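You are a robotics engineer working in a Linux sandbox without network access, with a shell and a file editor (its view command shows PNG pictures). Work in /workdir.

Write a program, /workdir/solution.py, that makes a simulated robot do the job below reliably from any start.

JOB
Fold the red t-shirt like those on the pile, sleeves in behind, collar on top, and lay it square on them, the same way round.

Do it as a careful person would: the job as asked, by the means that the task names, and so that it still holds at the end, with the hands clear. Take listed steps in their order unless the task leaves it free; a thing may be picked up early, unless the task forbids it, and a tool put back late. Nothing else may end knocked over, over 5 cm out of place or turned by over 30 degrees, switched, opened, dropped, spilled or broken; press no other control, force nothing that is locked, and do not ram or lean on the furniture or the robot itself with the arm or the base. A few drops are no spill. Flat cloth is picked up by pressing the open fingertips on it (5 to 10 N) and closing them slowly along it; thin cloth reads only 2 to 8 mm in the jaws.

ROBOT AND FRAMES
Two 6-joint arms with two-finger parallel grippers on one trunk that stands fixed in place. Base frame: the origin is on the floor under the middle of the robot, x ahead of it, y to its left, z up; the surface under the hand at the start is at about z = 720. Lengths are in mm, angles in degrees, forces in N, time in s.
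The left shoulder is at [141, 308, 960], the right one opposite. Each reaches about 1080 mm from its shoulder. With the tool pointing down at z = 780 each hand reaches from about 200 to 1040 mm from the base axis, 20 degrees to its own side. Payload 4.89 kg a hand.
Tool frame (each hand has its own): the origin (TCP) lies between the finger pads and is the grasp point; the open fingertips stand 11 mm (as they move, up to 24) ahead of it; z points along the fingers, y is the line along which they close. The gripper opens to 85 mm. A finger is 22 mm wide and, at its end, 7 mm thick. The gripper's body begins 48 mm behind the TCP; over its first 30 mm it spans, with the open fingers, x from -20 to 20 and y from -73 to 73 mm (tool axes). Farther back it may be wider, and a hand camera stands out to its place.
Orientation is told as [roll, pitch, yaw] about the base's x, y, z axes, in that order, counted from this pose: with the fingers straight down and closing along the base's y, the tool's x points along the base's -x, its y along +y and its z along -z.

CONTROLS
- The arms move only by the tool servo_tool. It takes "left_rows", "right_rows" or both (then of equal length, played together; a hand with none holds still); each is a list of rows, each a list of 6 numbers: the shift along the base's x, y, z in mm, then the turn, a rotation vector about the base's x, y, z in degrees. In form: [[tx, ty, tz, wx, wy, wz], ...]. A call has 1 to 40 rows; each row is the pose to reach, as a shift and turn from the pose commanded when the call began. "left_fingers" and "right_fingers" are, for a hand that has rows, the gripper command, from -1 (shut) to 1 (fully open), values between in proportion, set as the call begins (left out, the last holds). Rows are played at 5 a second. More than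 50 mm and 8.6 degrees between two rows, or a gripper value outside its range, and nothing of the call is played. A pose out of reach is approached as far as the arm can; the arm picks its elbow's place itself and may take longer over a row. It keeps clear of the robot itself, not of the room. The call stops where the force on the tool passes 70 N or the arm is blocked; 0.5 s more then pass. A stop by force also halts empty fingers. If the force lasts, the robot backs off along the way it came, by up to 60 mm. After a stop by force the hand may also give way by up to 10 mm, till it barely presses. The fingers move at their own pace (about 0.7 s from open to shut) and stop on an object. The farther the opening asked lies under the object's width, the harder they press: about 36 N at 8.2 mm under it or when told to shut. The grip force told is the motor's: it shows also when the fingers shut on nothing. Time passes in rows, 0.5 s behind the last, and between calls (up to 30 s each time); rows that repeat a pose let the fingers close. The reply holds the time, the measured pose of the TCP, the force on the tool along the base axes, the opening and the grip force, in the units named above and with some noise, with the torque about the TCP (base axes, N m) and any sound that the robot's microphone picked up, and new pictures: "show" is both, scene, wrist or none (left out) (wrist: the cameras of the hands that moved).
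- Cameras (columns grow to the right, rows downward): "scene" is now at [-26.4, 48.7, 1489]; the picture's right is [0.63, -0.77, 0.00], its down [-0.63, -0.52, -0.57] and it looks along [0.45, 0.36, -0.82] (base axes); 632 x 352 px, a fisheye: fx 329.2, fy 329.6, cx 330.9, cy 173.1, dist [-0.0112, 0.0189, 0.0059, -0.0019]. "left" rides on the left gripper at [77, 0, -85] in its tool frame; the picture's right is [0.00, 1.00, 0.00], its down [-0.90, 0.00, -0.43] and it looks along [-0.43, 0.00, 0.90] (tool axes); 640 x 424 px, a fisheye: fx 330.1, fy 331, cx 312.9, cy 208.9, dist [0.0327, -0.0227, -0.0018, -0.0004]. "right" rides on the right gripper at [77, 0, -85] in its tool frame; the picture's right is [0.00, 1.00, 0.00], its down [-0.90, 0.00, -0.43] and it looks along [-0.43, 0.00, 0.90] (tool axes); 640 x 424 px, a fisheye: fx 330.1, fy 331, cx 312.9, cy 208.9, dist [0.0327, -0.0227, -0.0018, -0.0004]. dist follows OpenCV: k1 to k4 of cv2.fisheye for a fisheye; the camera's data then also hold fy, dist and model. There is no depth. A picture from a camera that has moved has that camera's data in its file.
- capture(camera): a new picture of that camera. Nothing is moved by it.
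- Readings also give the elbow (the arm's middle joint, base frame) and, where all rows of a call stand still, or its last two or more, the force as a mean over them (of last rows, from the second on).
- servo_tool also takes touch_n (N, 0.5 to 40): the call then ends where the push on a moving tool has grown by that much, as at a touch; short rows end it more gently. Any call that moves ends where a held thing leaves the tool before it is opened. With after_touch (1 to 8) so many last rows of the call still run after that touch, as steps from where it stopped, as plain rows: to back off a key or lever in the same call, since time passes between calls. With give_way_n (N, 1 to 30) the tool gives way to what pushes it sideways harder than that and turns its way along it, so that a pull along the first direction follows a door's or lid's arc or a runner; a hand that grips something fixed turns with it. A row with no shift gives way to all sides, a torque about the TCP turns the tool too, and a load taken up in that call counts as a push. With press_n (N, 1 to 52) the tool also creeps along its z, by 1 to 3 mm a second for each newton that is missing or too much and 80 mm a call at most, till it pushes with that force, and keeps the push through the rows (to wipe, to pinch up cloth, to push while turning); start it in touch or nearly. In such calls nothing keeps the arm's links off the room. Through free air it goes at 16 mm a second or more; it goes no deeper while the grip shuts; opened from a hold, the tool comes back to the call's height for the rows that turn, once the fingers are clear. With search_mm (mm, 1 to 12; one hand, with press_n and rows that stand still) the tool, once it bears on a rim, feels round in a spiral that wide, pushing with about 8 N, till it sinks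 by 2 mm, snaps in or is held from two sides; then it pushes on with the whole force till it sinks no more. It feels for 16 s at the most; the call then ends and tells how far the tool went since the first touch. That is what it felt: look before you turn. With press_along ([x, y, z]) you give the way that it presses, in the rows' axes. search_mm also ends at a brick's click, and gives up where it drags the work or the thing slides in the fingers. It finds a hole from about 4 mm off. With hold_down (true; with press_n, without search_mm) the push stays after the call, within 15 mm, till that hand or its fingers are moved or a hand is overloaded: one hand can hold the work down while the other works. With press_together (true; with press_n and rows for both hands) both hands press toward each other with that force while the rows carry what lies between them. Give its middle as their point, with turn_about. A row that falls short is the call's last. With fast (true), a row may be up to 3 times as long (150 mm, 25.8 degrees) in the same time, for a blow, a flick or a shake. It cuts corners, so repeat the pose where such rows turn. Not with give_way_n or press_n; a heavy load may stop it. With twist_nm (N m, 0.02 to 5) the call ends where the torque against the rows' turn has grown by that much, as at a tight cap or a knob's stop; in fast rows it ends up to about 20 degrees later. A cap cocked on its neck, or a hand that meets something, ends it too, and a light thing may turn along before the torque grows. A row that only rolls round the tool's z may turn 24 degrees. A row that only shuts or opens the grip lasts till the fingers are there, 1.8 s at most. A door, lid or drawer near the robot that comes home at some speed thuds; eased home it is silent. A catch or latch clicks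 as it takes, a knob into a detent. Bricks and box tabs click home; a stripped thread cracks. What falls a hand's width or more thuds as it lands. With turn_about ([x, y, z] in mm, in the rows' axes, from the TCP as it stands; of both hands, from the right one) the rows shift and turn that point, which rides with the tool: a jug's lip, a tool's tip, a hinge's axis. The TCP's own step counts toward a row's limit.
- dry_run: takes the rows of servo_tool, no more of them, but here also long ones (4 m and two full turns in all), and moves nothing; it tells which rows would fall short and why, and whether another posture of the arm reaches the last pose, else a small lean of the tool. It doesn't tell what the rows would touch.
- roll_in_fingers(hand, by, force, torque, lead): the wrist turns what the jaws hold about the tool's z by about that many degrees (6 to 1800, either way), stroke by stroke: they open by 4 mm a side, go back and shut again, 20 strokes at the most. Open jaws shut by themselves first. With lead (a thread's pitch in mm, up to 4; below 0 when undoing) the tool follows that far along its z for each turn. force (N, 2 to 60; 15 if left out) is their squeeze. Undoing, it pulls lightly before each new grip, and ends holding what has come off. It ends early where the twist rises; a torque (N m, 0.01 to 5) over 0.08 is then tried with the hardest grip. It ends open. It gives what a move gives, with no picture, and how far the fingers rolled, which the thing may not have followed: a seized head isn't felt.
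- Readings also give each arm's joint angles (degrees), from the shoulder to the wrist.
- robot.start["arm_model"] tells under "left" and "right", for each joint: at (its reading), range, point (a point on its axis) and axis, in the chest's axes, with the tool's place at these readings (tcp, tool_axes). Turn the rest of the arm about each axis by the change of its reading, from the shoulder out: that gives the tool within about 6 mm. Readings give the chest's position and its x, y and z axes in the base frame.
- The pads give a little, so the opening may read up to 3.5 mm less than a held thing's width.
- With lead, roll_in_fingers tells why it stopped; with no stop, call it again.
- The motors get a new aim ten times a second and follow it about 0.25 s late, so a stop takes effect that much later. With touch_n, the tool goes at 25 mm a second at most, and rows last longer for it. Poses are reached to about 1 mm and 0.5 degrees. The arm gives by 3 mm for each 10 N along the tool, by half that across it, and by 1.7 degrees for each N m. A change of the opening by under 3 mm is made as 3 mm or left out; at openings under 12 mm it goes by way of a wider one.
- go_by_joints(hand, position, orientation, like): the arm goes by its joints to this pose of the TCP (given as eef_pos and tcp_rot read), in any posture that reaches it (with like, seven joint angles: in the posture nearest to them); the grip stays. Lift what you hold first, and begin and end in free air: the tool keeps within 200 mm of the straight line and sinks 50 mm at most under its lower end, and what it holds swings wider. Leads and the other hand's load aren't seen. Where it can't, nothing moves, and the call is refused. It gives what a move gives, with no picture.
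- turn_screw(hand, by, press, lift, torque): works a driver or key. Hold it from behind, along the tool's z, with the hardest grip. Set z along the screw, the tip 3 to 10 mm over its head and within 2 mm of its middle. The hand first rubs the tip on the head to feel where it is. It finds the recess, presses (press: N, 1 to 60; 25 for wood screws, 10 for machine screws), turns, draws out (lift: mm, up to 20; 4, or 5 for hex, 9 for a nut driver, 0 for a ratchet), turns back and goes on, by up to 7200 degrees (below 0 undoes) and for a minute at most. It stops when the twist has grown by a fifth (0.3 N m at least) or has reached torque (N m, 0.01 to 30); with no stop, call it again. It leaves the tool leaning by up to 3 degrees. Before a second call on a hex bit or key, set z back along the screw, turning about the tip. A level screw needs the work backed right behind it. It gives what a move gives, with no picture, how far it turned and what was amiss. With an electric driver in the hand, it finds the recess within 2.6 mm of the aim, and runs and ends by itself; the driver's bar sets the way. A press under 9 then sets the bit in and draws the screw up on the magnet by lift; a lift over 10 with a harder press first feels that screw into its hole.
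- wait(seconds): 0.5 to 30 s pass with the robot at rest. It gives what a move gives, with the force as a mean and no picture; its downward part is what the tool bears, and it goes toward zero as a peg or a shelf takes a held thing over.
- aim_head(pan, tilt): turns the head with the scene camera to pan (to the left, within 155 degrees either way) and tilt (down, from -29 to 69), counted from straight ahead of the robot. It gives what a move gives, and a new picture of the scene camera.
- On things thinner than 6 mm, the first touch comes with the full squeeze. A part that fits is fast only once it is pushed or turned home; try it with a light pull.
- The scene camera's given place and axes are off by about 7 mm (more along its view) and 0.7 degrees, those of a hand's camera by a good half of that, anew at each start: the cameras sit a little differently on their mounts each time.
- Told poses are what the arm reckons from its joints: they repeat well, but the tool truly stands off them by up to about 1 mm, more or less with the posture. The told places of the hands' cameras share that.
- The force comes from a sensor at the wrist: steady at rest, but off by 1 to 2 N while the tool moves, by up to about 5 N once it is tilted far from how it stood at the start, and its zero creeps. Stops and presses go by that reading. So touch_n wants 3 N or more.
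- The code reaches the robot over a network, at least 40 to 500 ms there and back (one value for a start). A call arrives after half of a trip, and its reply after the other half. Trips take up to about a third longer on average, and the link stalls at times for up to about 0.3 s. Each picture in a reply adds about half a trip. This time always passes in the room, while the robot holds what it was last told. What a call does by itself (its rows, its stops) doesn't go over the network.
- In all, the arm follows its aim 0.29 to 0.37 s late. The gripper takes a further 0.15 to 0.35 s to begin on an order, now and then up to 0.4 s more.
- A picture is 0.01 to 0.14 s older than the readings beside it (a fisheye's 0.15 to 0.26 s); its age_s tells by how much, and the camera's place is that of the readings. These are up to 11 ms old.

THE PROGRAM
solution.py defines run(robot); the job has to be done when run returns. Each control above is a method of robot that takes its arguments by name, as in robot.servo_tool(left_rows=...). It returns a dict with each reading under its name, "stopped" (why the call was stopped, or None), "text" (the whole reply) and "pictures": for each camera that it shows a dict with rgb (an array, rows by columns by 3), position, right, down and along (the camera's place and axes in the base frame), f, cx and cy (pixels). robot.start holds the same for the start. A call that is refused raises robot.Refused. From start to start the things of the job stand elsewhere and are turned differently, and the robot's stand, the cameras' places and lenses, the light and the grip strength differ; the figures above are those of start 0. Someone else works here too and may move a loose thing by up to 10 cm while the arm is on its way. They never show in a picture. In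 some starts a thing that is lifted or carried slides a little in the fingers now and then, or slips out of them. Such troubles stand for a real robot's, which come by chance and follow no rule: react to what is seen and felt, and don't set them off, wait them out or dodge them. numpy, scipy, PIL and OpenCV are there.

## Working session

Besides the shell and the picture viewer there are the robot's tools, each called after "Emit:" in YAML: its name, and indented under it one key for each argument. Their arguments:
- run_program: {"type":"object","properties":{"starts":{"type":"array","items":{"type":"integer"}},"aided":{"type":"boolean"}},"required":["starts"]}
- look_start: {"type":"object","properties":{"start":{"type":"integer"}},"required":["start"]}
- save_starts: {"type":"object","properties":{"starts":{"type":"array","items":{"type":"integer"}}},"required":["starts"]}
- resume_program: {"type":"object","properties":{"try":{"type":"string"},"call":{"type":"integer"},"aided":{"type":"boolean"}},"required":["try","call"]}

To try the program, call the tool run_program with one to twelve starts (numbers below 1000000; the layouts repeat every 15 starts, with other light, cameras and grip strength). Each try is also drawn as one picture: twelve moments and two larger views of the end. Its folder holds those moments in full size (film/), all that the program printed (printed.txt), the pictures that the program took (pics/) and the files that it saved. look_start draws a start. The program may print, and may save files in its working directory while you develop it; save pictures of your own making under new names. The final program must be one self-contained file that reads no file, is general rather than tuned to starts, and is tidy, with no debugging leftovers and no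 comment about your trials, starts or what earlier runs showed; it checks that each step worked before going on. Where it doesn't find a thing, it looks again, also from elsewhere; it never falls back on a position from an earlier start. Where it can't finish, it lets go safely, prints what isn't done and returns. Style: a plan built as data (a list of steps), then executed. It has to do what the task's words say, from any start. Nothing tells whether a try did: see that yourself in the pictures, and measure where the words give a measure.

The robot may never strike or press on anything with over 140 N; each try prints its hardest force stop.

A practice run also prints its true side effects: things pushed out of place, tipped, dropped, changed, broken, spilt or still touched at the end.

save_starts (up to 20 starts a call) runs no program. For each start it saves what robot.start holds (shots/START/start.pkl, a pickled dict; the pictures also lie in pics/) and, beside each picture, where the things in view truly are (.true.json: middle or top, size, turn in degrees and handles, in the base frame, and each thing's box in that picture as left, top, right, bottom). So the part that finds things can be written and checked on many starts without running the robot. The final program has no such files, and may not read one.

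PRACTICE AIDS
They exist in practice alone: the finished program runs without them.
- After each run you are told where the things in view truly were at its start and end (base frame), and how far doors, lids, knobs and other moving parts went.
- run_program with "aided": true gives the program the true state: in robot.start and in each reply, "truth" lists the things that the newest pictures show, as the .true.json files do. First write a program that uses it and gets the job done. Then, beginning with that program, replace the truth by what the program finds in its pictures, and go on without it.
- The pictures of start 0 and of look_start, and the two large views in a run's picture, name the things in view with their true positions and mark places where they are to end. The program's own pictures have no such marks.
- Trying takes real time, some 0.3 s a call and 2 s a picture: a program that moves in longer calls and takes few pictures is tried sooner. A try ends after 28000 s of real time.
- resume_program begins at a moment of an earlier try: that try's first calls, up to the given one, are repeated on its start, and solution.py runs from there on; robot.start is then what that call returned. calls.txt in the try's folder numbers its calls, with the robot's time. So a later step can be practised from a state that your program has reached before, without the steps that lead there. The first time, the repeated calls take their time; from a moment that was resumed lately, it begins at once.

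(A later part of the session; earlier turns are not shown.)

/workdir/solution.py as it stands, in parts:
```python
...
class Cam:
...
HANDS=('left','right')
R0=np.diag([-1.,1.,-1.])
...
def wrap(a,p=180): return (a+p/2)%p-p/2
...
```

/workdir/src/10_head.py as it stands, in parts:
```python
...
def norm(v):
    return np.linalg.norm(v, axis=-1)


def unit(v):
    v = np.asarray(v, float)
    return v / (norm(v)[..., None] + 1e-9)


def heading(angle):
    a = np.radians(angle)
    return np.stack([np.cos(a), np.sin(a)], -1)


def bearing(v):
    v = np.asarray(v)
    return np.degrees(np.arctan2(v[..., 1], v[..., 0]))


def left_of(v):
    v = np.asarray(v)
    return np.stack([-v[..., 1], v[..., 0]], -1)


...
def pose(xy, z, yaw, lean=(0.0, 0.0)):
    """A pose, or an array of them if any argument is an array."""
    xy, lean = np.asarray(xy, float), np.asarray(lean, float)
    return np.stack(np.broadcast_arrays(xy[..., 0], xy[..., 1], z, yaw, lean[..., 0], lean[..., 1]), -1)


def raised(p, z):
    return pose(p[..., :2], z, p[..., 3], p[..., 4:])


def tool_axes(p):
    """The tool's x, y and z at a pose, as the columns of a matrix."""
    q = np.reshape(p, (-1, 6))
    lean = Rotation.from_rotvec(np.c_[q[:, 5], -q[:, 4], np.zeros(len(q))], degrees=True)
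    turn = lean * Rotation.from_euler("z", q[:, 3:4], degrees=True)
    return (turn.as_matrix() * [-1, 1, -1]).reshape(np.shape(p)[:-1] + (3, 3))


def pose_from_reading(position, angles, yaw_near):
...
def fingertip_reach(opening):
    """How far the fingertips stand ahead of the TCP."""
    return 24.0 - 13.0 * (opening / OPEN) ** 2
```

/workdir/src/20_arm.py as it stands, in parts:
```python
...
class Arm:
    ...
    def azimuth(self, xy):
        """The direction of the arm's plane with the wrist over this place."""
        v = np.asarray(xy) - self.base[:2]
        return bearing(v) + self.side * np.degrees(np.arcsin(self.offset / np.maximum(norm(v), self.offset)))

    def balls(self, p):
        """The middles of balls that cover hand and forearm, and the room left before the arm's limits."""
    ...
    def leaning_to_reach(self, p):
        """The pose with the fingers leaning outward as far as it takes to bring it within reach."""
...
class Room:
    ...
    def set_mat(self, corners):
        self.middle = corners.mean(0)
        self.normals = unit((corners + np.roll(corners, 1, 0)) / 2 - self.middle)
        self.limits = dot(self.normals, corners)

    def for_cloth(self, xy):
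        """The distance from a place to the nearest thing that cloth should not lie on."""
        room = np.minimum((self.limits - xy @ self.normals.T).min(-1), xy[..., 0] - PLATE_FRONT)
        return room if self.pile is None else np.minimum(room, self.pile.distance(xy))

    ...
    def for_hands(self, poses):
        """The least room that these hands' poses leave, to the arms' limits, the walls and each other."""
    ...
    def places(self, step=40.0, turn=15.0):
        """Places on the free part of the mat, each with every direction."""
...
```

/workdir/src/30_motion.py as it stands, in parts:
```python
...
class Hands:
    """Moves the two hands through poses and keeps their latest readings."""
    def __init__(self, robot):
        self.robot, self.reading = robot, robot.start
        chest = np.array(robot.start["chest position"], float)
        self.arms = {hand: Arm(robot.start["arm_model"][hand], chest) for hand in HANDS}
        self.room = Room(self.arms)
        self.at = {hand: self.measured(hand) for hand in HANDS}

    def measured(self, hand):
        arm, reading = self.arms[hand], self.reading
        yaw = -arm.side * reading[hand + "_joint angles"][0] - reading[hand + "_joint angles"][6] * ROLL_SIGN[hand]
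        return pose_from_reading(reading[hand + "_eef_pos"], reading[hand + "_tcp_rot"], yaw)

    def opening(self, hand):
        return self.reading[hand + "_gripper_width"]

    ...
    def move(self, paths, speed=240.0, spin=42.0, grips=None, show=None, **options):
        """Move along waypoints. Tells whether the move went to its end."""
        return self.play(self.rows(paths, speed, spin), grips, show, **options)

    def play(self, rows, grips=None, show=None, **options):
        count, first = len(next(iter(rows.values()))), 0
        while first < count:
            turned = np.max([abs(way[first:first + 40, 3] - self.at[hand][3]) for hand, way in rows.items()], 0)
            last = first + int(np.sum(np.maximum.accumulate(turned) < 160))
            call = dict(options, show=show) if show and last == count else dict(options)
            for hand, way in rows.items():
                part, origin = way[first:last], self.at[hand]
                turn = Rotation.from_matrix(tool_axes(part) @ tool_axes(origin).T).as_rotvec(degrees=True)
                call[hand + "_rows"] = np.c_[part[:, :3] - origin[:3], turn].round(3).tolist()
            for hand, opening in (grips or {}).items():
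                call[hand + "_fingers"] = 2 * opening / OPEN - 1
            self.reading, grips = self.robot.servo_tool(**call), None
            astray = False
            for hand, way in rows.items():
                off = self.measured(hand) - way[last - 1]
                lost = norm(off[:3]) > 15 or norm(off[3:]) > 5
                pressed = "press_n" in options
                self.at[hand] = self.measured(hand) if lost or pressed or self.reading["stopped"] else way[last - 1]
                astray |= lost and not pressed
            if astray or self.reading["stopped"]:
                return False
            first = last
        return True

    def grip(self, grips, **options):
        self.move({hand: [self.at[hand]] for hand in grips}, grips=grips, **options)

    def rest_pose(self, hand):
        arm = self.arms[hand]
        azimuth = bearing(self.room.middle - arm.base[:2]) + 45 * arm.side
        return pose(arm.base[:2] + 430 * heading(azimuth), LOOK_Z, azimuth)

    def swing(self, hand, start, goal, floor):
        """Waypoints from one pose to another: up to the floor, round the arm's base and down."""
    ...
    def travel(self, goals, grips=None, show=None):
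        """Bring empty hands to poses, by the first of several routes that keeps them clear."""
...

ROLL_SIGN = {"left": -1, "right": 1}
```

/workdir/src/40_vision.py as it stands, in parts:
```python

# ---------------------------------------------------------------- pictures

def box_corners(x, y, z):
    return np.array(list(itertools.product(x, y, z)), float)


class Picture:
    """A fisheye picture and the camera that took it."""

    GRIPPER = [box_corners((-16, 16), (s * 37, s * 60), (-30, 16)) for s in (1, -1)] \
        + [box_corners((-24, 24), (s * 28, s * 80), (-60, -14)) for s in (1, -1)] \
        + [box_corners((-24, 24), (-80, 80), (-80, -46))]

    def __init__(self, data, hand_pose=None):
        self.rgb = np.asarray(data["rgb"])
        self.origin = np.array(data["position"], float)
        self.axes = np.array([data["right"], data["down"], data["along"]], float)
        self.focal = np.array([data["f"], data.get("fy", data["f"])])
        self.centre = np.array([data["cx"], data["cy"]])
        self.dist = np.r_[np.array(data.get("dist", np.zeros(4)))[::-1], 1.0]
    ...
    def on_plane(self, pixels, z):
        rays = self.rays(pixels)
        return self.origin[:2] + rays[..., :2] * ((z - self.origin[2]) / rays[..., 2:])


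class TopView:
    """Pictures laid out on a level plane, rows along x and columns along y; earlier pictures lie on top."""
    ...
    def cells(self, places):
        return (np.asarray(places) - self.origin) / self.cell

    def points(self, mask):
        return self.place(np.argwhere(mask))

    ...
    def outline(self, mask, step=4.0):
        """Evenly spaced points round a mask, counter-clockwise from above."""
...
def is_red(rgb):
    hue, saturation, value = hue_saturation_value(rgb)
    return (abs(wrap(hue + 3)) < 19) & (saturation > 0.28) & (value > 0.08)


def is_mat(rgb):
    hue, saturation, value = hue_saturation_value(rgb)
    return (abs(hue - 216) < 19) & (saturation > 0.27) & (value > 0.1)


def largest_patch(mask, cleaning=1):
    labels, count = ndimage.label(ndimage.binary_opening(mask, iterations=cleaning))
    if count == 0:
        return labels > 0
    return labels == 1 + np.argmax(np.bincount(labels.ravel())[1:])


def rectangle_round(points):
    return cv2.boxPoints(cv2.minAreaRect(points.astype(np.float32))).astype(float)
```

View /workdir/view/a.png

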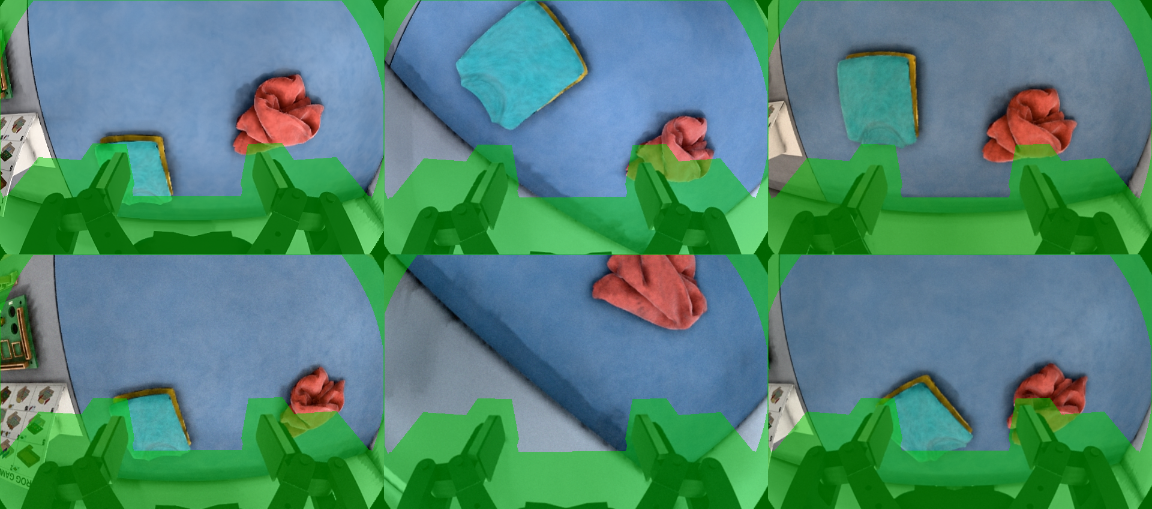

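```bash
cd /workdir; python3 - <<'E'
s=open('src/30_motion.py').read()
s=s.replace('''        arm, reading = self.arms[hand], self.reading
        yaw = -arm.side * reading[hand + "_joint angles"][0] - reading[hand + "_joint angles"][6] * ROLL_SIGN[hand]
        return pose_from_reading(reading[hand + "_eef_pos"], reading[hand + "_tcp_rot"], yaw)
''','''        joints = self.reading[hand + "_joint angles"]
        return pose_from_reading(self.reading[hand + "_eef_pos"], self.reading[hand + "_tcp_rot"],
                                 self.arms[hand].side * (joints[6] - joints[0]))
''').replace('''

ROLL_SIGN = {"left": -1, "right": 1}
''','')
open('src/30_motion.py','w').write(s)
s=open('src/40_vision.py').read()
s=s.replace("box_corners((-16, 16), (s * 37, s * 60), (-30, 16))","box_corners((-14, 14), (s * 37, s * 58), (-30, 16))").replace("box_corners((-24, 24), (s * 28, s * 80), (-60, -14))","box_corners((-20, 20), (s * 28, s * 76), (-60, -20))").replace("(-24, 24), (-80, 80), (-80, -46)","(-22, 22), (-80, 80), (-80, -52)")
open('src/40_vision.py','w').write(s)
E
cat > src/50_eyes.py <<'E'

# ---------------------------------------------------------------- looking

class Rectangle:
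    """A level rectangle; its length runs along `forward`."""

    def __init__(self, middle, forward, length, width, top):
        self.middle, self.forward, self.length, self.width, self.top = middle, forward, length, width, top

    def local(self, xy):
        return np.stack([dot(xy - self.middle, self.forward), dot(xy - self.middle, left_of(self.forward))], -1)

    def at(self, along, across=0.0):
        return self.middle + np.multiply.outer(along, self.forward) + np.multiply.outer(across, left_of(self.forward))

    def distance(self, xy):
        outside = abs(self.local(xy)) - [self.length / 2, self.width / 2]
        return norm(np.maximum(outside, 0)) + np.minimum(outside.max(-1), 0)


class Eyes:
    """Takes pictures with the hands' cameras."""

    def __init__(self, hands):
        self.hands, self.room = hands, hands.room
        start = hands.reading["pictures"]
        self.mount = {hand: (start[hand]["position"] - hands.at[hand][:3]) @ tool_axes(hands.at[hand])
                      for hand in HANDS}
        self.error = {hand: np.zeros(2) for hand in HANDS}

    def picture(self, hand):
        at = self.hands.at[hand]
        picture = Picture(self.hands.robot.capture(camera=hand)["pictures"][hand], at)
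        picture.origin[:2] -= self.error[hand] @ [heading(at[3]), heading(at[3] + 90)]
        return picture

    def pose_with_camera_at(self, hand, xy, z, yaw, lean=(0.0, 0.0)):
        p = pose(xy, z, yaw, lean)
        p[:2] -= (tool_axes(p) @ self.mount[hand])[:2]
        return p

    def within_reach(self, hand, xy):
        base = self.hands.arms[hand].base[:2]
        return base + unit(xy - base) * np.clip(norm(xy - base), 300, 580)

    def look_pose(self, hand, target, forward, aside=0.0, z=LOOK_Z):
        """A pose that has the target in the middle of the part of the picture that the fingers leave free."""
        height = z + 85 - TABLE
        camera = self.within_reach(hand, target - 0.26 * height * forward + aside * left_of(forward))
        slant = unit(target - camera) * np.degrees(np.arctan2(norm(target - camera), height))
        p = self.pose_with_camera_at(hand, camera, z, bearing(forward), slant - 14.5 * forward)
        return self.hands.arms[hand].leaning_to_reach(p)

    def look(self, target):
        """A picture of a place from either hand; the one from more nearly above comes first."""
        forward = unit(target)
        for apart in (130, 170, 220, 300):
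            goals = {hand: self.look_pose(hand, target, forward, apart * self.hands.arms[hand].side) for hand in HANDS}
            if self.room.for_hands(goals) > 5:
                break
        self.hands.travel(goals, grips=dict.fromkeys(HANDS, OPEN))
        return sorted(map(self.picture, HANDS), key=lambda picture: norm(picture.origin[:2] - target))

    def calibrate(self, hand, landmark):
        """Find by how much a camera misplaces things: turned about itself, it has to see the shirt stay put."""
        camera = self.within_reach(hand, landmark - 170 * unit(landmark - self.hands.arms[hand].base[:2]))
        yaws = bearing(landmark - camera) + np.array([-45.0, 45.0])
        other = HANDS[hand == "left"]
        found = []
        for yaw in yaws:
            self.hands.travel({hand: self.pose_with_camera_at(hand, camera, LOOK_Z, yaw),
                               other: self.hands.rest_pose(other)})
            view = TopView([self.picture(hand)], landmark, 300, TABLE, 1.5)
            found.append(view.points(largest_patch(is_red(view.rgb))))
        if min(map(len, found)) > 1000 and abs(len(found[0]) / len(found[1]) - 1) < 0.04:
            turns = [np.array([heading(yaw), heading(yaw + 90)]).T for yaw in yaws]
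            error = np.linalg.solve(turns[0] - turns[1], found[0].mean(0) - found[1].mean(0))
            if norm(error) < 20:
                self.error[hand] += error

E
cat > dev/rec.py <<'E'

# ======== practice only
import pickle, time, sys, traceback
_log=open('log.txt','w')
def log(*a): print(*a,file=_log,flush=True)
class Rec:
    def __init__(s,robot):
        s._r=robot; s.start=robot.start; s.Refused=robot.Refused; s.tag='start'; s.t0=time.time(); s.n=0; s.truth=None; s.t=robot.start.get('t')
        s.f=open('shots.pkl','wb'); s.keep('start',robot.start)
    def keep(s,name,res):
        if res.get('truth'):
            for t in res['truth']:
                if 'red' in t['name']: s.truth=t
        if res.get('pictures'): pickle.dump((s.n,s.tag,res),s.f); s.f.flush()
    def __getattr__(s,name):
        def call(**k):
            res=getattr(s._r,name)(**k)
            if name=='dry_run': return res
            s.n+=1; s.keep(name,res); s.t=res.get('t',s.t)
            if 'left_eef_pos' in res:
                o=' '.join(f'{a}={round(v,2) if isinstance(v,float) else v}' for a,v in k.items() if 'rows' not in a)
                f=lambda v:' '.join(f'{x:.0f}' for x in v)
                log(f"#{s.n} [{time.time()-s.t0:.0f}] t={res['t']} {s.tag} n={max([len(v) for a,v in k.items() if 'rows' in a] or [0])} {o} {'STOP '+res['stopped'][11:75] if res['stopped'] else ''}",
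                    *[f"|{h[0]} {f(res[h+'_eef_pos'][:2])} {res[h+'_eef_pos'][2]} r {f(res[h+'_tcp_rot'])} F {f(res[h+'_force'])} w{res[h+'_gripper_width']}" for h in HANDS if h+'_rows' in k])
                extra=[l for l in res['text'].split('\n') if not l.startswith(('t:','left_','right_','chest','head','stopped'))]
                if extra: log('     ',' / '.join(extra)[:300])
            else: log(f'#{s.n} {s.tag} {name} {k}')
            return res
        return call
E
cat > dev/e3.py <<'E'

def other(hand): return HANDS[hand == "left"]

class Job:
    def __init__(s, robot):
        s.robot=robot; s.hands=Hands(robot); s.room=s.hands.room; s.arms=s.hands.arms; s.eyes=Eyes(s.hands)
        s.floor=dict.fromkeys(HANDS,TABLE)
    def survey(s):
        start=s.robot.start
        pics=[Picture(start['pictures'][h],s.hands.at[h]) for h in HANDS]+[Picture(start['pictures']['scene'])]
        v=TopView(pics,(600,0),800,TABLE,4.0)
        s.shirt=v.points(largest_patch(is_red(v.rgb))).mean(0)
        s.room.middle=s.shirt
        s.hands.move({h:[s.arms[h].leaning_to_reach(raised(s.hands.at[h],1150))] for h in HANDS})
        s.hands.travel({h:s.hands.rest_pose(h) for h in HANDS})
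        pics=[s.eyes.picture(h) for h in HANDS]
        pics=s.eyes.look(s.shirt)+pics
        mat=0
        for p in pics:
            v=TopView([p],s.shirt,1000,TABLE,4.0); mat=mat|is_mat(v.rgb)
        corners=rectangle_round(v.points(largest_patch(mat>0,3))); s.room.set_mat(corners); log('mat',corners.round().tolist())
        for h in HANDS: s.eyes.calibrate(h,s.shirt)
        log('cal',s.eyes.error)
        t=[t for t in s.robot.capture(camera='right')['truth']+start['truth'] if 'teal' in t['name']][0]
        s.room.pile=Rectangle(np.array(t['centre'][:2]),heading(t['yaw']+90),229,189,762)
    def observe(s,tag):
        s.robot.tag=tag
        for _ in range(2):
            pics=s.eyes.look(s.shirt)
            v=TopView(pics,s.shirt,480,TABLE+3,2.0)
            m=ndimage.binary_fill_holes(largest_patch(is_red(v.rgb)))
            P=v.points(m); c=(P.min(0)+P.max(0))/2; moved=norm(c-s.shirt); s.shirt=c
            if moved<70: break
        s.view,s.mask,s.ring=v,m,v.outline(m)
        log('obs',tag,c.round(),'area',len(P)*4,s.robot.truth)
        pickle.dump((tag,s.robot.n,[vars(p) for p in pics],s.robot.truth),s.obs); s.obs.flush()
    def tip(s,direction,inset=18):
        tip=s.ring[np.argmax(s.ring@direction)]; return s.inset(tip,inset)
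    def inset(s,tip,inset):
        P=s.view.points(s.mask); out=unit(tip-P[norm(P-tip)<45].mean(0))
        return tip-inset*out,out
    def pinch_poses(s,hand,xy,yaw):
        az=s.arms[hand].azimuth(xy); y=az+wrap(yaw-az,180)
        return [pose(xy,TABLE+24,q) for q in (y,y-180*np.sign(y-az))]
    def pinch(s,poses,width,thin):
        H=s.hands; s.robot.tag+='>'
        goals={h:raised(poses[h],800) if h in poses else H.rest_pose(h) for h in HANDS}
        H.travel(goals,grips=dict.fromkeys(poses,width))
        low={h:raised(p,TABLE+fingertip_reach(width)+(1.0 if thin else -4)) for h,p in poses.items()}
        if thin: H.move({h:[raised(p,p[2]+10),p,p] for h,p in low.items()},speed=100)
        else:
            H.move({h:[raised(p,p[2]+32)] for h,p in low.items()})
            for h,p in low.items(): H.move({h:[p]},speed=25,touch_n=6)
        H.grip(dict.fromkeys(poses,0.0))
    def let_go(s,hands,d,width=45):
        H=s.hands; sweep=np.r_[40*d,0,0,0,0]
        H.move({h:[H.at[h]]*4+[H.at[h]+sweep,raised(H.at[h]+sweep,HOVER_Z)] for h in hands},grips=dict.fromkeys(hands,width),speed=160)
    def lay_out(s,xy,out,prefer=None):
        H,room=s.hands,s.room
        end,ang=room.places(); d=heading(ang); best=None
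        cloth=np.min([room.for_cloth(end-k*d)-m for k,m in ((0,60),(150,120),(300,140),(450,120),(580,50))],0)
        ok=cloth>-30; end,ang,d,cloth=end[ok],ang[ok],d[ok],cloth[ok]
        for h in HANDS:
            arm=s.arms[h]
            for p in s.pinch_poses(h,xy,bearing(out)):
                r0=room.for_hands({h:p})
                yaw=arm.azimuth(end); yaw=yaw+wrap(ang-yaw,180)
                e=pose(end,TABLE+32,yaw); st=arm.leaning_to_reach(pose(end-540*d,TABLE+540,yaw))
                both=np.minimum.reduce([room.for_hands({k:pose(q,TABLE+24,s.arms[k].azimuth(q))}) for k,q in ((h,end),(other(h),end-430*d))])
                score=np.minimum.reduce([np.minimum(cloth,40),np.minimum(both,40),np.minimum(room.for_hands({h:e}),40),np.minimum(room.for_hands({h:st})+30,40),np.full(len(end),min(r0,40))])-0.02*norm(end-540*d-xy)-0.03*abs(yaw-p[3])-0.1*norm(st[:,4:])
                i=np.argmax(score)
                if best is None or score[i]>best[0]: best=score[i],h,p,st[i],e[i],d[i]
        sc,h,p,st,e,d=best; log('lay_out',round(sc),h,p.round(),st.round(),e.round())
        s.pinch({h:p},45,False)
        a=H.at[h]; low=e+np.r_[-70*d,18,0,0,0]
        up=H.swing(h,raised(a,900),st,0); mid=s.arms[h].leaning_to_reach(st+np.outer(np.linspace(0,1,5)[1:],low-st))
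        H.move({h:np.vstack([up,st,st,mid,e])})
        s.let_go([h],d); s.shirt=e[:2]-220*d; return d
    def spread(s,pts,yaws,width,thin,flip=None,span=470,depth=380,shake=False):
        H,room=s.hands,s.room; best=None
        for order in ((0,1),(1,0)):
            for pl,pr in itertools.product(*[s.pinch_poses(h,pts[i],yaws[i]) for h,i in zip(HANDS,order)]):
                poses={'left':pl,'right':pr}; u0=bearing(pl[:2]-pr[:2])
                r=min(room.for_hands(poses),40)-0.1*abs(u0-90)-0.03*sum(abs(p[3]-u0+90) for p in (pl,pr))
                if best is None or r>best[0]: best=r,poses,u0
        r,poses,u0=best; log('spread pinch room',round(r),poses)
        if room.for_hands(poses)<-8: return False
        mid0=(poses['left'][:2]+poses['right'][:2])/2; gap=norm(poses['left'][:2]-poses['right'][:2])
        trailing=np.sign(dot(s.view.points(s.mask).mean(0)-mid0,heading(u0-90)))
        end,ang=room.places(); ok=(ang>10)&(ang<170); end,ang=end[ok],ang[ok]; best=None
        run=depth+70
        for sg in ((1,-1) if flip is None else (trailing*(1 if flip else -1),)):
            u=heading(ang); d=sg*heading(ang-90)
            cloth=np.min([room.for_cloth(end-k*d+m*u) for k in (0,depth/2,depth) for m in (-230,0,230)]+[room.for_cloth(end-run*d+m*u) for m in(-150,0,150)],0)
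            ok=cloth>-40; E,A,u,d,cloth=end[ok],ang[ok],u[ok],d[ok],cloth[ok]
            def pair(c,z,w,lean=False):
                q={h:pose(c+s.arms[h].side*u*w/2,z,poses[h][3]+A-u0) for h in HANDS}
                return {h:s.arms[h].leaning_to_reach(p) for h,p in q.items()} if lean else q
            st=pair(E-run*d,TABLE+depth+60,min(gap,span),True)
            sc=np.minimum.reduce([np.minimum(cloth,40),np.minimum(room.for_hands(pair(E+40*d,TABLE+24,span)),40),np.minimum(room.for_hands(st)+30,40),np.minimum(room.for_hands(pair(E-run*d,TABLE+depth+60,span,True))+30,40)])-0.05*abs(A-90)-0.01*norm(E-run*d-mid0)-0.1*norm(st['right'][:,4:])-0.1*norm(st['left'][:,4:])
            i=np.argmax(sc)
            if best is None or sc[i]>best[0]: best=sc[i],E[i],A[i],d[i]
        sc,E,A,d=best; log('spread',round(sc),E,A,d,'gap',gap)
        def pair(c,z,w,a=A): return {h:s.arms[h].leaning_to_reach(pose(c+s.arms[h].side*heading(a)*w/2,z,poses[h][3]+a-u0)) for h in HANDS}
        def path(*q): return {h:[p[h] for p in q] for h in HANDS}
        s.pinch(poses,width,thin)
        S=E-run*d; top=TABLE+depth+60; w=gap-10
        H.move(path(pair(mid0,850,w,u0),*[pair(mid0+(S-mid0)*k,850+(top-850)*min(1,1.4*k),w,u0+(A-u0)*k) for k in (.25,.5,.75,1)]))
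        H.move({h:[H.at[h]+np.r_[s.arms[h].side*heading(A)*(span+50-w)/2,0,0,0,0]] for h in HANDS},speed=50,touch_n=3.5)
        w=norm(H.at['left'][:2]-H.at['right'][:2])-14; log('stretched',w)
        if shake:
            hi,lo=pair(S,top+50,w),pair(S,top-30,w)
            H.move(path(pair(S,top,w),*[hi,hi,lo,lo]*2,hi,hi,pair(S,top,w)),speed=700,fast=True,show='scene')
        low=E-60*d
        H.move(path(pair(S,top,w),*[pair(S+(low-S)*k,top+(TABLE+50-top)*k,w) for k in (.25,.5,.75,1)],pair(E,TABLE+29,w)),speed=220)
        s.let_go(HANDS,d); s.shirt=E-d*depth/2.3; return True

def run(robot):
    robot=Rec(robot); J=Job(robot); J.obs=open('obs.pkl','wb'); H=J.hands
    k=int(robot.start['truth'][0]['centre'][0]+robot.start['truth'][0]['centre'][1])
    J.survey(); robot.aim_head(pan=float(bearing(J.shirt)),tilt=40)
    H.travel({'left':pose((550,150),1000,0),'right':pose((550,-150),1000,0)})
    for yaw in (0,80):
        log(robot.dry_run(left_rows=[[0,-10*i,0,0,0,yaw*min(1,i/5)] for i in range(1,15)],right_rows=[[0,10*i,0,0,0,-yaw*min(1,i/5)] for i in range(1,15)]).get('text'))
    J.observe('heap')
    c=J.view.points(J.mask).mean(0); tip=J.ring[np.argmax(norm(J.ring-c))]
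    d=J.lay_out(*J.inset(tip,20)); J.observe('one1')
    state='ends0'; n=0; sh=0
    while robot.t<260 and sh<2:
        n+=1; T=robot.truth; S=np.array(T['own_corners'])[2:,:2]; N=np.array(T['neck'][:2])
        near=[J.ring[np.argmin(norm(J.ring-q))] for q in S]; off=[norm(a-q) for a,q in zip(near,S)]
        log('policy',state,off,norm(S[0]-S[1]))
        if state=='ends0':
            d=J.lay_out(*J.tip(-d)); state='ends'; J.observe(f'one{n}'); continue
        if max(off)<35 and norm(S[0]-S[1])>170 and state!='ends':
            if T['lies_open']>.8 and state=='top':
                out=unit(left_of(S[0]-S[1])); out*=np.sign(dot(out,N-np.array(T['centre'][:2]))); u=unit(S[0]-S[1]); pts=[]
                for sg in (1,-1):
                    r=J.ring[abs((J.ring-N)@u-sg*105)<4]; pts.append(r[np.argmax(r@out)]-15*out)
                ok=J.spread(pts,[bearing(u)]*2,35,True,flip=True,span=230,depth=420,shake=k%2==0); sh+=1
            else:
                q=[J.inset(a,18) for a in near]
                ok=J.spread([a for a,_ in q],[bearing(o)+90 for _,o in q],40,False,depth=420,span=400,shake=k%2==0)
            if ok: state='top'; J.observe(f'top{n}'); continue
        if state=='ends':
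            q=[J.tip(d),J.tip(-d)]
            if J.spread([a for a,_ in q],[bearing(o) for _,o in q],45,False): state='diag'; J.observe(f'diag{n}'); continue
        i=int(np.argmin(off)) if max(off)>=35 else int(np.argmax(norm(S-np.array(T['centre'][:2]))))
        d=J.lay_out(*J.inset(near[i],18)); state='ends'; J.observe(f'one{n}')
    print('done',robot.t,robot.truth['lies_open'])
E
cat > dev/mock.py <<'E'
"""kinematic stand-in for the robot: catches crashes and bad rows; the cloth never moves"""
import pickle,json,sys,os,numpy as np,cv2
from scipy.spatial.transform import Rotation as Rot
sys.path.insert(0,'/workdir/dev'); from cam import Cam
class Refused(Exception): pass
class Mock:
    Refused=Refused
    def __init__(s,i,G):
        s.G=G; s.start=pickle.load(open(f'/workdir/shots/{i}/start.pkl','rb')); th={}
        for c in ('scene','left','right'):
            for t in json.load(open(f'/workdir/shots/{i}/pics/000_{c}.true.json'))['things']: th[t['name']]=t
        if len(th)<2: th['t']={'name':'folded teal t-shirt','centre':[200,-740,751],'yaw':-140}
        s.start['truth']=s.truth=list(th.values()); s.t=0; s.st=dict(s.start); s.arm={h:G['Arm'](s.start['arm_model'][h],np.array([0,0,960.])) for h in ('left','right')}
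        s.P={h:np.array(s.start[h+'_eef_pos']) for h in s.arm}; s.R={h:Rot.from_euler('xyz',s.start[h+'_tcp_rot'],degrees=True) for h in s.arm}
        s.P0,s.R0=dict(s.P),dict(s.R); s.yaw={h:0. for h in s.arm}; s.w={h:85. for h in s.arm}; s.worst=99
        s.room=G['Room'](s.arm)
        m=np.array(s.truth[0]['centre'][:2]); rot=i in(2,8,11)
        s.ang=-45 if rot else 0; s.mc={0:(600,210),1:(590,-20),2:(440,-380),3:(575,-10),4:(580,0),5:(690,195),6:(590,110),7:(640,0),8:(440,-400),9:(580,50),10:(680,0),11:(420,-420),12:(690,120),13:(590,-20),14:(570,-20)}[i%15]
        s.paint(None)
    def paint(s,poly):
        im=np.full((1400,1400,3),170,np.uint8); px=lambda q:((np.array(q)+[900,1400])/2)[...,::-1].astype(np.int32)
        def rect(c,a,l,w):
            f=s.G['heading'](a); g=s.G['left_of'](f); return np.array([c+f*l/2*x+g*w/2*y for x,y in((1,1),(1,-1),(-1,-1),(-1,1))])
        cv2.fillPoly(im,[px(rect(np.array(s.mc),s.ang,800,1200))],(80,120,165)); t=s.truth[1]
        cv2.fillPoly(im,[px(rect(np.array(t['centre'][:2]),t['yaw']+90,229,189))],(70,180,180))
        cv2.fillPoly(im,[px(np.array(s.truth[0]['corners'])[:,:2] if poly is None else poly)],(200,70,60)); s.im=im
    def pic(s,c):
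        p=dict(s.start['pictures'][c])
        if c!='scene':
            D=s.R[c]*s.R0[c].inv(); p['position']=s.P[c]+D.apply(p['position']-s.P0[c])
            for k in('right','down','along'): p[k]=D.apply(p[k])
        C=Cam(p); h,w=C.rgb.shape[:2]; uv=np.stack(np.meshgrid(np.arange(w),np.arange(h)),-1); q=C.on_plane(uv,722)
        p['rgb']=cv2.remap(s.im,((q[...,1]+1400)/2).astype('f'),((q[...,0]+900)/2).astype('f'),1); return p
    def capture(s,camera): return {'pictures':{camera:s.pic(camera)},'truth':s.truth,'stopped':None,'text':''}
    def reply(s,show=None,stop=None):
        r=dict(s.start); r['t']=round(s.t,1); r['pictures']={}; r['stopped']=stop; r['text']=''
        for h in s.arm:
            r[h+'_eef_pos']=s.P[h].round(1).tolist(); r[h+'_tcp_rot']=s.R[h].as_euler('xyz',degrees=True).tolist(); r[h+'_gripper_width']=s.w[h]
            r[h+'_joint angles']=[0]*6+[s.arm[h].side*s.yaw[h]]
            if show in('wrist','both'): r['pictures'][h]=s.pic(h)
        if show in('scene','both'): r['pictures']['scene']=s.pic('scene')
        return r
    def aim_head(s,**k): return s.reply('scene')
    def wait(s,seconds): s.t+=seconds; return s.reply()
    def dry_run(s,**k): return {'text':''}
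    def servo_tool(s,show=None,fast=False,**k):
        json.dumps(k); poses={}; n=0; stop=None
        for h in s.arm:
            if h+'_fingers' in k:
                assert h+'_rows' in k and abs(k[h+'_fingers'])<=1; s.w[h]=max(4.,(k[h+'_fingers']+1)*42.5)
            rows=np.array(k.get(h+'_rows',[[0]*6]),float); assert 1<=len(rows)<=40; n=max(n,len(rows))
            a=np.vstack([np.zeros(6),rows]); R=Rot.from_rotvec(a[:,3:],degrees=True)
            if np.linalg.norm(np.diff(a[:,:3],axis=0),axis=1).max()>50*(1+2*fast) or np.degrees((R[1:]*R[:-1].inv()).magnitude().max())>8.6*(1+2*fast): raise Refused('step')
            ps=[]
            for q,r in zip(rows,R[1:]):
                p=s.G['pose_from_reading'](s.P[h]+q[:3],(r*s.R[h]).as_euler('xyz',degrees=True),s.yaw[h]); s.yaw[h]=p[3]; ps.append(p)
            s.P[h]=s.P[h]+rows[-1,:3]; s.R[h]=R[-1]*s.R[h]; poses[h]=np.array(ps)
        if 'touch_n' in k: stop='stopped in row 1 (x hand): the force on the tool changed by as much as was asked'
        r=s.room.for_hands(poses).min()
        if r<-8: print('   tight',round(r),s.t,{h:(round(s.arm[h].balls(p)[1].min()),p[-1].round().tolist()) for h,p in poses.items()})
        s.t+=n/5+.8; return s.reply(show,stop)
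if __name__=='__main__':
    os.makedirs('/tmp/mock',exist_ok=True); os.chdir('/tmp/mock')
    for i in map(int,sys.argv[1:]):
        G={}; exec(compile(open('/workdir/solution.py').read(),'/workdir/solution.py','exec'),G); print('start',i); G['run'](Mock(i,G))
        os.system(f'cp log.txt log{i}.txt')
E
cat src/*.py dev/rec.py dev/e3.py > solution.py; time python3 dev/mock.py 3 2 11 5; grep -E '^(mat|cal|lay_out|spread)' /tmp/mock/log{3,11}.txt | cut -c1-220 | awk 'NR<7||(NR>18&&NR<26)'
```

```text
start 3
done 265.4 0.24
start 2
   tight -8 98.80000000000003 {'left': (15, [331.0, -410.0, 1200.0, 55.0, 9.0, -27.0]), 'right': (192, [459.0, -484.0, 1200.0, 42.0, -0.0, -0.0])}
   tight -22 106.20000000000003 {'left': (20, [206.0, -338.0, 1200.0, 55.0, 2.0, -8.0]), 'right': (121, [584.0, -556.0, 1200.0, 42.0, -0.0, -0.0])}
   tight -22 137.40000000000003 {'left': (20, [206.0, -338.0, 1200.0, 55.0, 2.0, -8.0]), 'right': (121, [584.0, -556.0, 1200.0, 40.0, -0.0, 0.0])}
   tight -23 168.6 {'left': (20, [206.0, -338.0, 1200.0, 55.0, 2.0, -8.0]), 'right': (121, [584.0, -556.0, 1200.0, 40.0, 0.0, 0.0])}
   tight -9 192.39999999999995 {'left': (25, [332.0, -411.0, 1200.0, 54.0, 9.0, -27.0]), 'right': (191, [459.0, -484.0, 1200.0, 40.0, 0.0, -0.0])}
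   tight -23 199.79999999999995 {'left': (20, [206.0, -338.0, 1200.0, 54.0, 2.0, -8.0]), 'right': (121, [584.0, -556.0, 1200.0, 40.0, 0.0, -0.0])}
   tight -23 230.99999999999991 {'left': (20, [206.0, -338.0, 1200.0, 55.0, 2.0, -8.0]), 'right': (121, [584.0, -556.0, 1200.0, 40.0, -0.0, 0.0])}
   tight -9 254.79999999999987 {'left': (25, [332.0, -411.0, 1200.0, 54.0, 9.0, -27.0]), 'right': (191, [459.0, -484.0, 1200.0, 40.0, -0.0, -0.0])}
   tight -22 262.1999999999999 {'left': (20, [206.0, -338.0, 1200.0, 54.0, 2.0, -8.0]), 'right': (121, [584.0, -556.0, 1200.0, 40.0, -0.0, -0.0])}
done 277.4 0.24
start 11
done 270.6 0.24
start 5
   tight -9 63.199999999999996 {'left': (127, [766.0, 372.0, 800.0, -101.0, -0.0, 0.0]), 'right': (-9, [729.0, 207.0, 800.0, 69.0, 0.0, -0.0])}
done 280.4 0.24
/tmp/mock/log3.txt:mat [[271.0, 593.0], [278.0, -618.0], [982.0, -614.0], [975.0, 598.0]]
/tmp/mock/log3.txt:cal {'left': array([0.00389603, 0.0028107 ]), 'right': array([-0.01976426,  0.04396521])}
/tmp/mock/log3.txt:lay_out 37 right [743. -28. 744. 129.   0.   0.] [ 768.  -32. 1260.  135.   21.   12.] [387. 350. 752. 135.   0.   0.]
/tmp/mock/log3.txt:lay_out 37 right [746. -29. 744. 134.   0.   0.] [ 768.  -32. 1260.  135.   21.   12.] [387. 350. 752. 135.   0.   0.]
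/tmp/mock/log3.txt:spread pinch room 30 {'left': array([593.07810466, 107.95043994, 744.        , -30.38143611,
/tmp/mock/log3.txt:spread 37 [826.54473877  69.7923584 ] 90.0 [1. 0.] gap 205.64540434059975
/tmp/mock/log3.txt:spread pinch room 8 {'left': array([667.45821178, 125.9042695 , 744.        ,  16.45794385,
/tmp/mock/log3.txt:spread 36 [826.54473877  69.7923584 ] 90.0 [1. 0.] gap 157.11069425515583
/tmp/mock/log11.txt:mat [[-290.0, -564.0], [278.0, -1132.0], [1130.0, -280.0], [562.0, 288.0]]
/tmp/mock/log11.txt:cal {'left': array([0., 0.]), 'right': array([0.00503316, 0.0212473 ])}
/tmp/mock/log11.txt:lay_out 35 right [ 560. -577.  744.   95.    0.    0.] [ 440. -424. 1260.   75.    0.    0.] [580.  98. 752.  75.   0.   0.]
/tmp/mock/log11.txt:lay_out 36 right [ 558. -580.  744.   89.    0.    0.] [ 440. -424. 1260.   75.    0.    0.] [580.  98. 752.  75.   0.   0.]
/tmp/mock/log11.txt:spread pinch room -20 {'left': array([ 530.69342856, -377.76519742,  744.        ,  -75.29092997,
real	0m22.604s
user	0m21.110s
sys	0m2.134s
```

```bash
cd /workdir; python3 - <<'E'
s=open('dev/e3.py').read()
s=s.replace("""        pics=s.eyes.look(s.shirt)+pics
""","""        back={h:s.hands.rest_pose(h) for h in HANDS}
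        for p in back.values(): p[4:]=-35*heading(p[3]); p[2]-=60
        s.hands.travel(back); pics+=[s.eyes.picture(h) for h in HANDS]
        pics=s.eyes.look(s.shirt)+pics
""").replace("mat=mat|is_mat(v.rgb)\n","mat=mat|is_mat(v.rgb)\n        mat[:max(0,int(v.cells((150,0))[0]))]=0\n").replace("robot.t<260","robot.t<250")
open('dev/e3.py','w').write(s)
E
cat src/*.py dev/rec.py dev/e3.py > solution.py; python3 dev/mock.py 0 1 4 6 7 9 10 12 13 14 | cut -c1-200 | head -50; grep -h '^mat' /tmp/mock/log{0,1,4}.txt
```

```text
start 0
done 263.8 0.24
start 1
done 268.0 0.24
start 4
done 262.4 0.24
start 6
done 269.8 0.24
start 7
done 251.2 0.24
start 9
   tight -16 103.6 {'left': (-16, [208.0, 258.0, 1200.0, 9.0, -0.0, -0.0]), 'right': (144, [325.0, -177.0, 1200.0, -8.0, -0.0, -0.0])}
   tight -16 132.0 {'left': (-16, [208.0, 258.0, 1200.0, 10.0, -0.0, 0.0]), 'right': (144, [325.0, -177.0, 1200.0, -4.0, 0.0, 0.0])}
   tight -16 160.39999999999995 {'left': (-16, [208.0, 258.0, 1200.0, 10.0, 0.0, -0.0]), 'right': (144, [325.0, -177.0, 1200.0, -4.0, -0.0, 0.0])}
   tight -16 188.7999999999999 {'left': (-16, [208.0, 258.0, 1200.0, 10.0, 0.0, -0.0]), 'right': (144, [325.0, -177.0, 1200.0, -4.0, -0.0, -0.0])}
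   tight -16 217.19999999999985 {'left': (-16, [208.0, 258.0, 1200.0, 10.0, 0.0, 0.0]), 'right': (144, [325.0, -177.0, 1200.0, -4.0, -0.0, 0.0])}
   tight -16 245.5999999999998 {'left': (-16, [208.0, 258.0, 1200.0, 9.0, -0.0, 0.0]), 'right': (144, [325.0, -177.0, 1200.0, -4.0, 0.0, -0.0])}
   tight -8 249.5999999999998 {'left': (-8, [210.0, 251.0, 1200.0, 9.0, -0.0, 0.0]), 'right': (147, [323.0, -170.0, 1200.0, -4.0, 0.0, -0.0])}
   tight -8 252.1999999999998 {'left': (-8, [684.0, 378.0, 749.0, 9.0, -0.0, 0.0]), 'right': (85, [796.0, -43.0, 749.0, -4.0, 0.0, -0.0])}
done 261.6 0.24
start 10
done 273.4 0.24
start 12
done 254.4 0.24
start 13
done 252.0 0.24
start 14
done 259.4 0.24
mat [[197.0, 819.0], [197.0, -393.0], [1005.0, -393.0], [1005.0, 819.0]]
mat [[187.0, 584.0], [191.0, -625.0], [996.0, -622.0], [992.0, 586.0]]
mat [[177.0, -604.0], [985.0, -604.0], [985.0, 604.0], [177.0, 604.0]]
```

Emit:
run_program:
  starts: [0,1,3,4,5,6,7,9,10,12,13,14]
  aided: true

```text
start 0: the program ran to its end; ended at 266 s after 132 calls; force stops 0; side effects: none; picture: runs/005_start0/film.png
truly, at the start (base frame, mm): red t-shirt middle [660.0, 274.0, 746.0], its own corners (two of the hem, then the upper outer ends) [[677.0, 266.0, 721.0], [648.0, 326.0, 721.0], [628.0, 364.0, 725.0], [721.0, 196.0, 721.0]], the middle of its top edge [668.0, 389.0, 721.0], 24% lying open; folded teal t-shirt middle [822.0, -91.0, 751.0], turned -85.0 degrees; folded yellow t-shirt middle [823.0, -85.0, 730.0], turned -87.0 degrees
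truly, at the end (base frame, mm): red t-shirt middle [328.0, 385.0, 738.0], its own corners (two of the hem, then the upper outer ends) [[342.0, 558.0, 724.0], [273.0, 274.0, 730.0], [276.0, 150.0, 723.0], [418.0, 587.0, 733.0]], the middle of its top edge [392.0, 354.0, 725.0], 35% lying open
done 265.5 0.35

start 1: the program ran to its end; ended at 268 s after 133 calls; force stops 0; side effects: none; picture: runs/005_start1/film.png
truly, at the start (base frame, mm): red t-shirt middle [614.0, 126.0, 746.0], its own corners (two of the hem, then the upper outer ends) [[633.0, 125.0, 721.0], [583.0, 169.0, 721.0], [551.0, 197.0, 725.0], [699.0, 76.0, 721.0]], the middle of its top edge [578.0, 235.0, 721.0], 24% lying open; folded teal t-shirt middle [580.0, -341.0, 751.0], turned -96.0 degrees; folded yellow t-shirt middle [579.0, -342.0, 730.0], turned -98.0 degrees
truly, at the end (base frame, mm): red t-shirt middle [764.0, 78.0, 727.0], its own corners (two of the hem, then the upper outer ends) [[577.0, 244.0, 722.0], [566.0, -76.0, 728.0], [849.0, -160.0, 723.0], [853.0, 291.0, 721.0]], the middle of its top edge [754.0, 74.0, 726.0], 69% lying open
done 267.6 0.69

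start 3: the program ran to its end; ended at 273 s after 135 calls; force stops 0; side effects: none; picture: runs/005_start3/film.png
truly, at the start (base frame, mm): red t-shirt middle [680.0, 63.0, 746.0], its own corners (two of the hem, then the upper outer ends) [[696.0, 53.0, 721.0], [674.0, 116.0, 721.0], [659.0, 155.0, 725.0], [731.0, -22.0, 721.0]], the middle of its top edge [701.0, 176.0, 721.0], 24% lying open; folded teal t-shirt middle [609.0, -300.0, 751.0], turned -92.0 degrees; folded yellow t-shirt middle [607.0, -299.0, 730.0], turned -94.0 degrees
truly, at the end (base frame, mm): red t-shirt middle [766.0, 84.0, 727.0], its own corners (two of the hem, then the upper outer ends) [[580.0, 263.0, 722.0], [541.0, -50.0, 729.0], [845.0, -140.0, 727.0], [897.0, 281.0, 742.0]], the middle of its top edge [807.0, 63.0, 722.0], 74% lying open
done 273.1 0.74

start 4: the program crashed; ended at 189 s after 100 calls; force stops 0; side effects: none; picture: runs/005_start4/film.png
truly, at the start (base frame, mm): red t-shirt middle [610.0, 98.0, 746.0], its own corners (two of the hem, then the upper outer ends) [[629.0, 94.0, 721.0], [587.0, 146.0, 721.0], [560.0, 179.0, 725.0], [686.0, 34.0, 721.0]], the middle of its top edge [594.0, 212.0, 721.0], 24% lying open; folded teal t-shirt middle [598.0, -295.0, 751.0], turned -78.0 degrees; folded yellow t-shirt middle [597.0, -286.0, 730.0], turned -80.0 degrees
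truly, at the end (base frame, mm): red t-shirt middle [394.0, 268.0, 734.0], its own corners (two of the hem, then the upper outer ends) [[517.0, 128.0, 728.0], [445.0, 89.0, 722.0], [251.0, 380.0, 739.0], [271.0, 353.0, 740.0]], the middle of its top edge [505.0, 366.0, 722.0], 36% lying open
Traceback (most recent call last):
  File "solution.py", line 695, in run
    d=J.lay_out(*J.inset(near[i],18)); state='ends'; J.observe(f'one{n}')
  File "solution.py", line 620, in lay_out
    s.pinch({h:p},45,False)
    ~~~~~~~^^^^^^^^^^^^^^^^
  File "solution.py", line 594, in pinch
    H.travel(goals,grips=dict.fromkeys(poses,width))
    ~~~~~~~~^^^^^^^^^^^^^^^^^^^^^^^^^^^^^^^^^^^^^^^^
  File "solution.py", line 313, in travel
    raise Trouble("an arm did not get where it was sent")
<run_path>.Trouble: an arm did not get where it was sent

start 5: the program ran to its end; ended at 276 s after 122 calls; force stops 0; side effects: none; picture: runs/005_start5/film.png
truly, at the start (base frame, mm): red t-shirt middle [763.0, 280.0, 746.0], its own corners (two of the hem, then the upper outer ends) [[782.0, 278.0, 721.0], [735.0, 325.0, 721.0], [704.0, 354.0, 725.0], [846.0, 226.0, 721.0]], the middle of its top edge [734.0, 391.0, 721.0], 24% lying open; folded teal t-shirt middle [826.0, -187.0, 751.0], turned -77.0 degrees; folded yellow t-shirt middle [825.0, -178.0, 730.0], turned -79.0 degrees
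truly, at the end (base frame, mm): red t-shirt middle [479.0, 221.0, 725.0], its own corners (two of the hem, then the upper outer ends) [[710.0, 286.0, 722.0], [607.0, -3.0, 731.0], [355.0, 21.0, 723.0], [442.0, 488.0, 724.0]], the middle of its top edge [479.0, 241.0, 722.0], 72% lying open
done 275.8 0.72

start 6: the program ran to its end; ended at 280 s after 134 calls; force stops 0; side effects: none; picture: runs/005_start6/film.png
truly, at the start (base frame, mm): red t-shirt middle [659.0, 150.0, 746.0], its own corners (two of the hem, then the upper outer ends) [[677.0, 144.0, 721.0], [641.0, 200.0, 721.0], [618.0, 235.0, 725.0], [728.0, 79.0, 721.0]], the middle of its top edge [654.0, 265.0, 721.0], 24% lying open; folded teal t-shirt middle [719.0, -170.0, 751.0], turned -105.0 degrees; folded yellow t-shirt middle [717.0, -168.0, 730.0], turned -107.0 degrees
truly, at the end (base frame, mm): red t-shirt middle [702.0, 242.0, 726.0], its own corners (two of the hem, then the upper outer ends) [[462.0, 166.0, 722.0], [556.0, 463.0, 722.0], [869.0, 414.0, 722.0], [757.0, 16.0, 731.0]], the middle of its top edge [724.0, 227.0, 737.0], 74% lying open
done 279.5 0.74

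start 7: the program ran to its end; ended at 258 s after 137 calls; force stops 0; side effects: none; picture: runs/005_start7/film.png
truly, at the start (base frame, mm): red t-shirt middle [665.0, 156.0, 746.0], its own corners (two of the hem, then the upper outer ends) [[680.0, 144.0, 721.0], [667.0, 210.0, 721.0], [659.0, 251.0, 725.0], [703.0, 65.0, 721.0]], the middle of its top edge [704.0, 265.0, 721.0], 24% lying open; folded teal t-shirt middle [587.0, -323.0, 751.0], turned -115.0 degrees; folded yellow t-shirt middle [585.0, -314.0, 730.0], turned -118.0 degrees
truly, at the end (base frame, mm): red t-shirt middle [746.0, 294.0, 734.0], its own corners (two of the hem, then the upper outer ends) [[675.0, 172.0, 748.0], [820.0, 384.0, 752.0], [842.0, 487.0, 725.0], [661.0, 129.0, 726.0]], the middle of its top edge [697.0, 356.0, 722.0], 35% lying open
done 258.2 0.35

start 9: the program ran to its end; ended at 264 s after 117 calls; force stops 0; side effects: none; picture: runs/005_start9/film.png
truly, at the start (base frame, mm): red t-shirt middle [622.0, 74.0, 746.0], its own corners (two of the hem, then the upper outer ends) [[640.0, 70.0, 721.0], [597.0, 122.0, 721.0], [570.0, 154.0, 725.0], [699.0, 13.0, 721.0]], the middle of its top edge [602.0, 187.0, 721.0], 24% lying open; folded teal t-shirt middle [692.0, -231.0, 751.0], turned -80.0 degrees; folded yellow t-shirt middle [692.0, -222.0, 730.0], turned -83.0 degrees
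truly, at the end (base frame, mm): red t-shirt middle [704.0, 168.0, 725.0], its own corners (two of the hem, then the upper outer ends) [[487.0, 22.0, 722.0], [501.0, 341.0, 725.0], [804.0, 389.0, 726.0], [824.0, -73.0, 728.0]], the middle of its top edge [729.0, 155.0, 726.0], 78% lying open
done 262.9 0.78

start 10: the program ran to its end; ended at 262 s after 117 calls; force stops 1, the hardest at 70 N; side effects: none; picture: runs/005_start10/film.png
truly, at the start (base frame, mm): red t-shirt middle [735.0, 131.0, 746.0], its own corners (two of the hem, then the upper outer ends) [[751.0, 121.0, 721.0], [729.0, 184.0, 721.0], [714.0, 223.0, 725.0], [786.0, 46.0, 721.0]], the middle of its top edge [757.0, 243.0, 721.0], 24% lying open; folded teal t-shirt middle [767.0, -275.0, 751.0], turned -69.0 degrees; folded yellow t-shirt middle [764.0, -271.0, 730.0], turned -71.0 degrees
truly, at the end (base frame, mm): red t-shirt middle [692.0, 167.0, 726.0], its own corners (two of the hem, then the upper outer ends) [[501.0, 315.0, 722.0], [488.0, -3.0, 727.0], [828.0, -48.0, 736.0], [823.0, 377.0, 736.0]], the middle of its top edge [713.0, 169.0, 726.0], 74% lying open
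done 261.4 0.74

start 12: the program ran to its end; ended at 266 s after 122 calls; force stops 0; side effects: none; picture: runs/005_start12/film.png
truly, at the start (base frame, mm): red t-shirt middle [749.0, 181.0, 746.0], its own corners (two of the hem, then the upper outer ends) [[768.0, 180.0, 721.0], [717.0, 224.0, 721.0], [685.0, 251.0, 725.0], [835.0, 133.0, 721.0]], the middle of its top edge [711.0, 289.0, 721.0], 24% lying open; folded teal t-shirt middle [799.0, -127.0, 751.0], turned -55.0 degrees; folded yellow t-shirt middle [794.0, -129.0, 730.0], turned -58.0 degrees
truly, at the end (base frame, mm): red t-shirt middle [463.0, 177.0, 734.0], its own corners (two of the hem, then the upper outer ends) [[492.0, 408.0, 725.0], [447.0, 201.0, 722.0], [432.0, -97.0, 728.0], [543.0, 309.0, 721.0]], the middle of its top edge [447.0, 128.0, 722.0], 38% lying open
done 265.6 0.38

start 13: the program ran to its end; ended at 264 s after 122 calls; force stops 0; side effects: none; picture: runs/005_start13/film.png
truly, at the start (base frame, mm): red t-shirt middle [600.0, 145.0, 746.0], its own corners (two of the hem, then the upper outer ends) [[619.0, 140.0, 721.0], [578.0, 193.0, 721.0], [551.0, 226.0, 725.0], [675.0, 80.0, 721.0]], the middle of its top edge [585.0, 259.0, 721.0], 24% lying open; folded teal t-shirt middle [605.0, -297.0, 751.0], turned -66.0 degrees; folded yellow t-shirt middle [602.0, -296.0, 730.0], turned -68.0 degrees
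truly, at the end (base frame, mm): red t-shirt middle [745.0, 120.0, 725.0], its own corners (two of the hem, then the upper outer ends) [[552.0, 306.0, 722.0], [529.0, -14.0, 726.0], [859.0, -114.0, 741.0], [852.0, 335.0, 725.0]], the middle of its top edge [757.0, 108.0, 726.0], 74% lying open
done 263.2 0.74

start 14: the program crashed; ended at 78 s after 42 calls; force stops 0; side effects: none; picture: runs/005_start14/film.png
truly, at the start (base frame, mm): red t-shirt middle [609.0, 49.0, 746.0], its own corners (two of the hem, then the upper outer ends) [[626.0, 40.0, 721.0], [600.0, 101.0, 721.0], [583.0, 140.0, 725.0], [664.0, -33.0, 721.0]], the middle of its top edge [625.0, 163.0, 721.0], 24% lying open; folded teal t-shirt middle [718.0, -277.0, 751.0], turned -57.0 degrees; folded yellow t-shirt middle [713.0, -279.0, 730.0], turned -60.0 degrees
truly, at the end (base frame, mm): red t-shirt middle [441.0, 287.0, 736.0], its own corners (two of the hem, then the upper outer ends) [[371.0, 248.0, 747.0], [381.0, 539.0, 762.0], [479.0, 230.0, 746.0], [502.0, 79.0, 727.0]], the middle of its top edge [466.0, 225.0, 723.0], 35% lying open
Traceback (most recent call last):
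  File "solution.py", line 680, in run
    d=J.lay_out(*J.tip(-d)); state='ends'; J.observe(f'one{n}'); continue
                                           ~~~~~~~~~^^^^^^^^^^^
  File "solution.py", line 575, in observe
    pics=s.eyes.look(s.shirt)
  File "solution.py", line 494, in look
    self.hands.travel(goals, grips=dict.fromkeys(HANDS, OPEN))
    ~~~~~~~~~~~~~~~~~^^^^^^^^^^^^^^^^^^^^^^^^^^^^^^^^^^^^^^^^^
  File "solution.py", line 313, in travel
    raise Trouble("an arm did not get where it was sent")
<run_path>.Trouble: an arm did not get where it was sent
```

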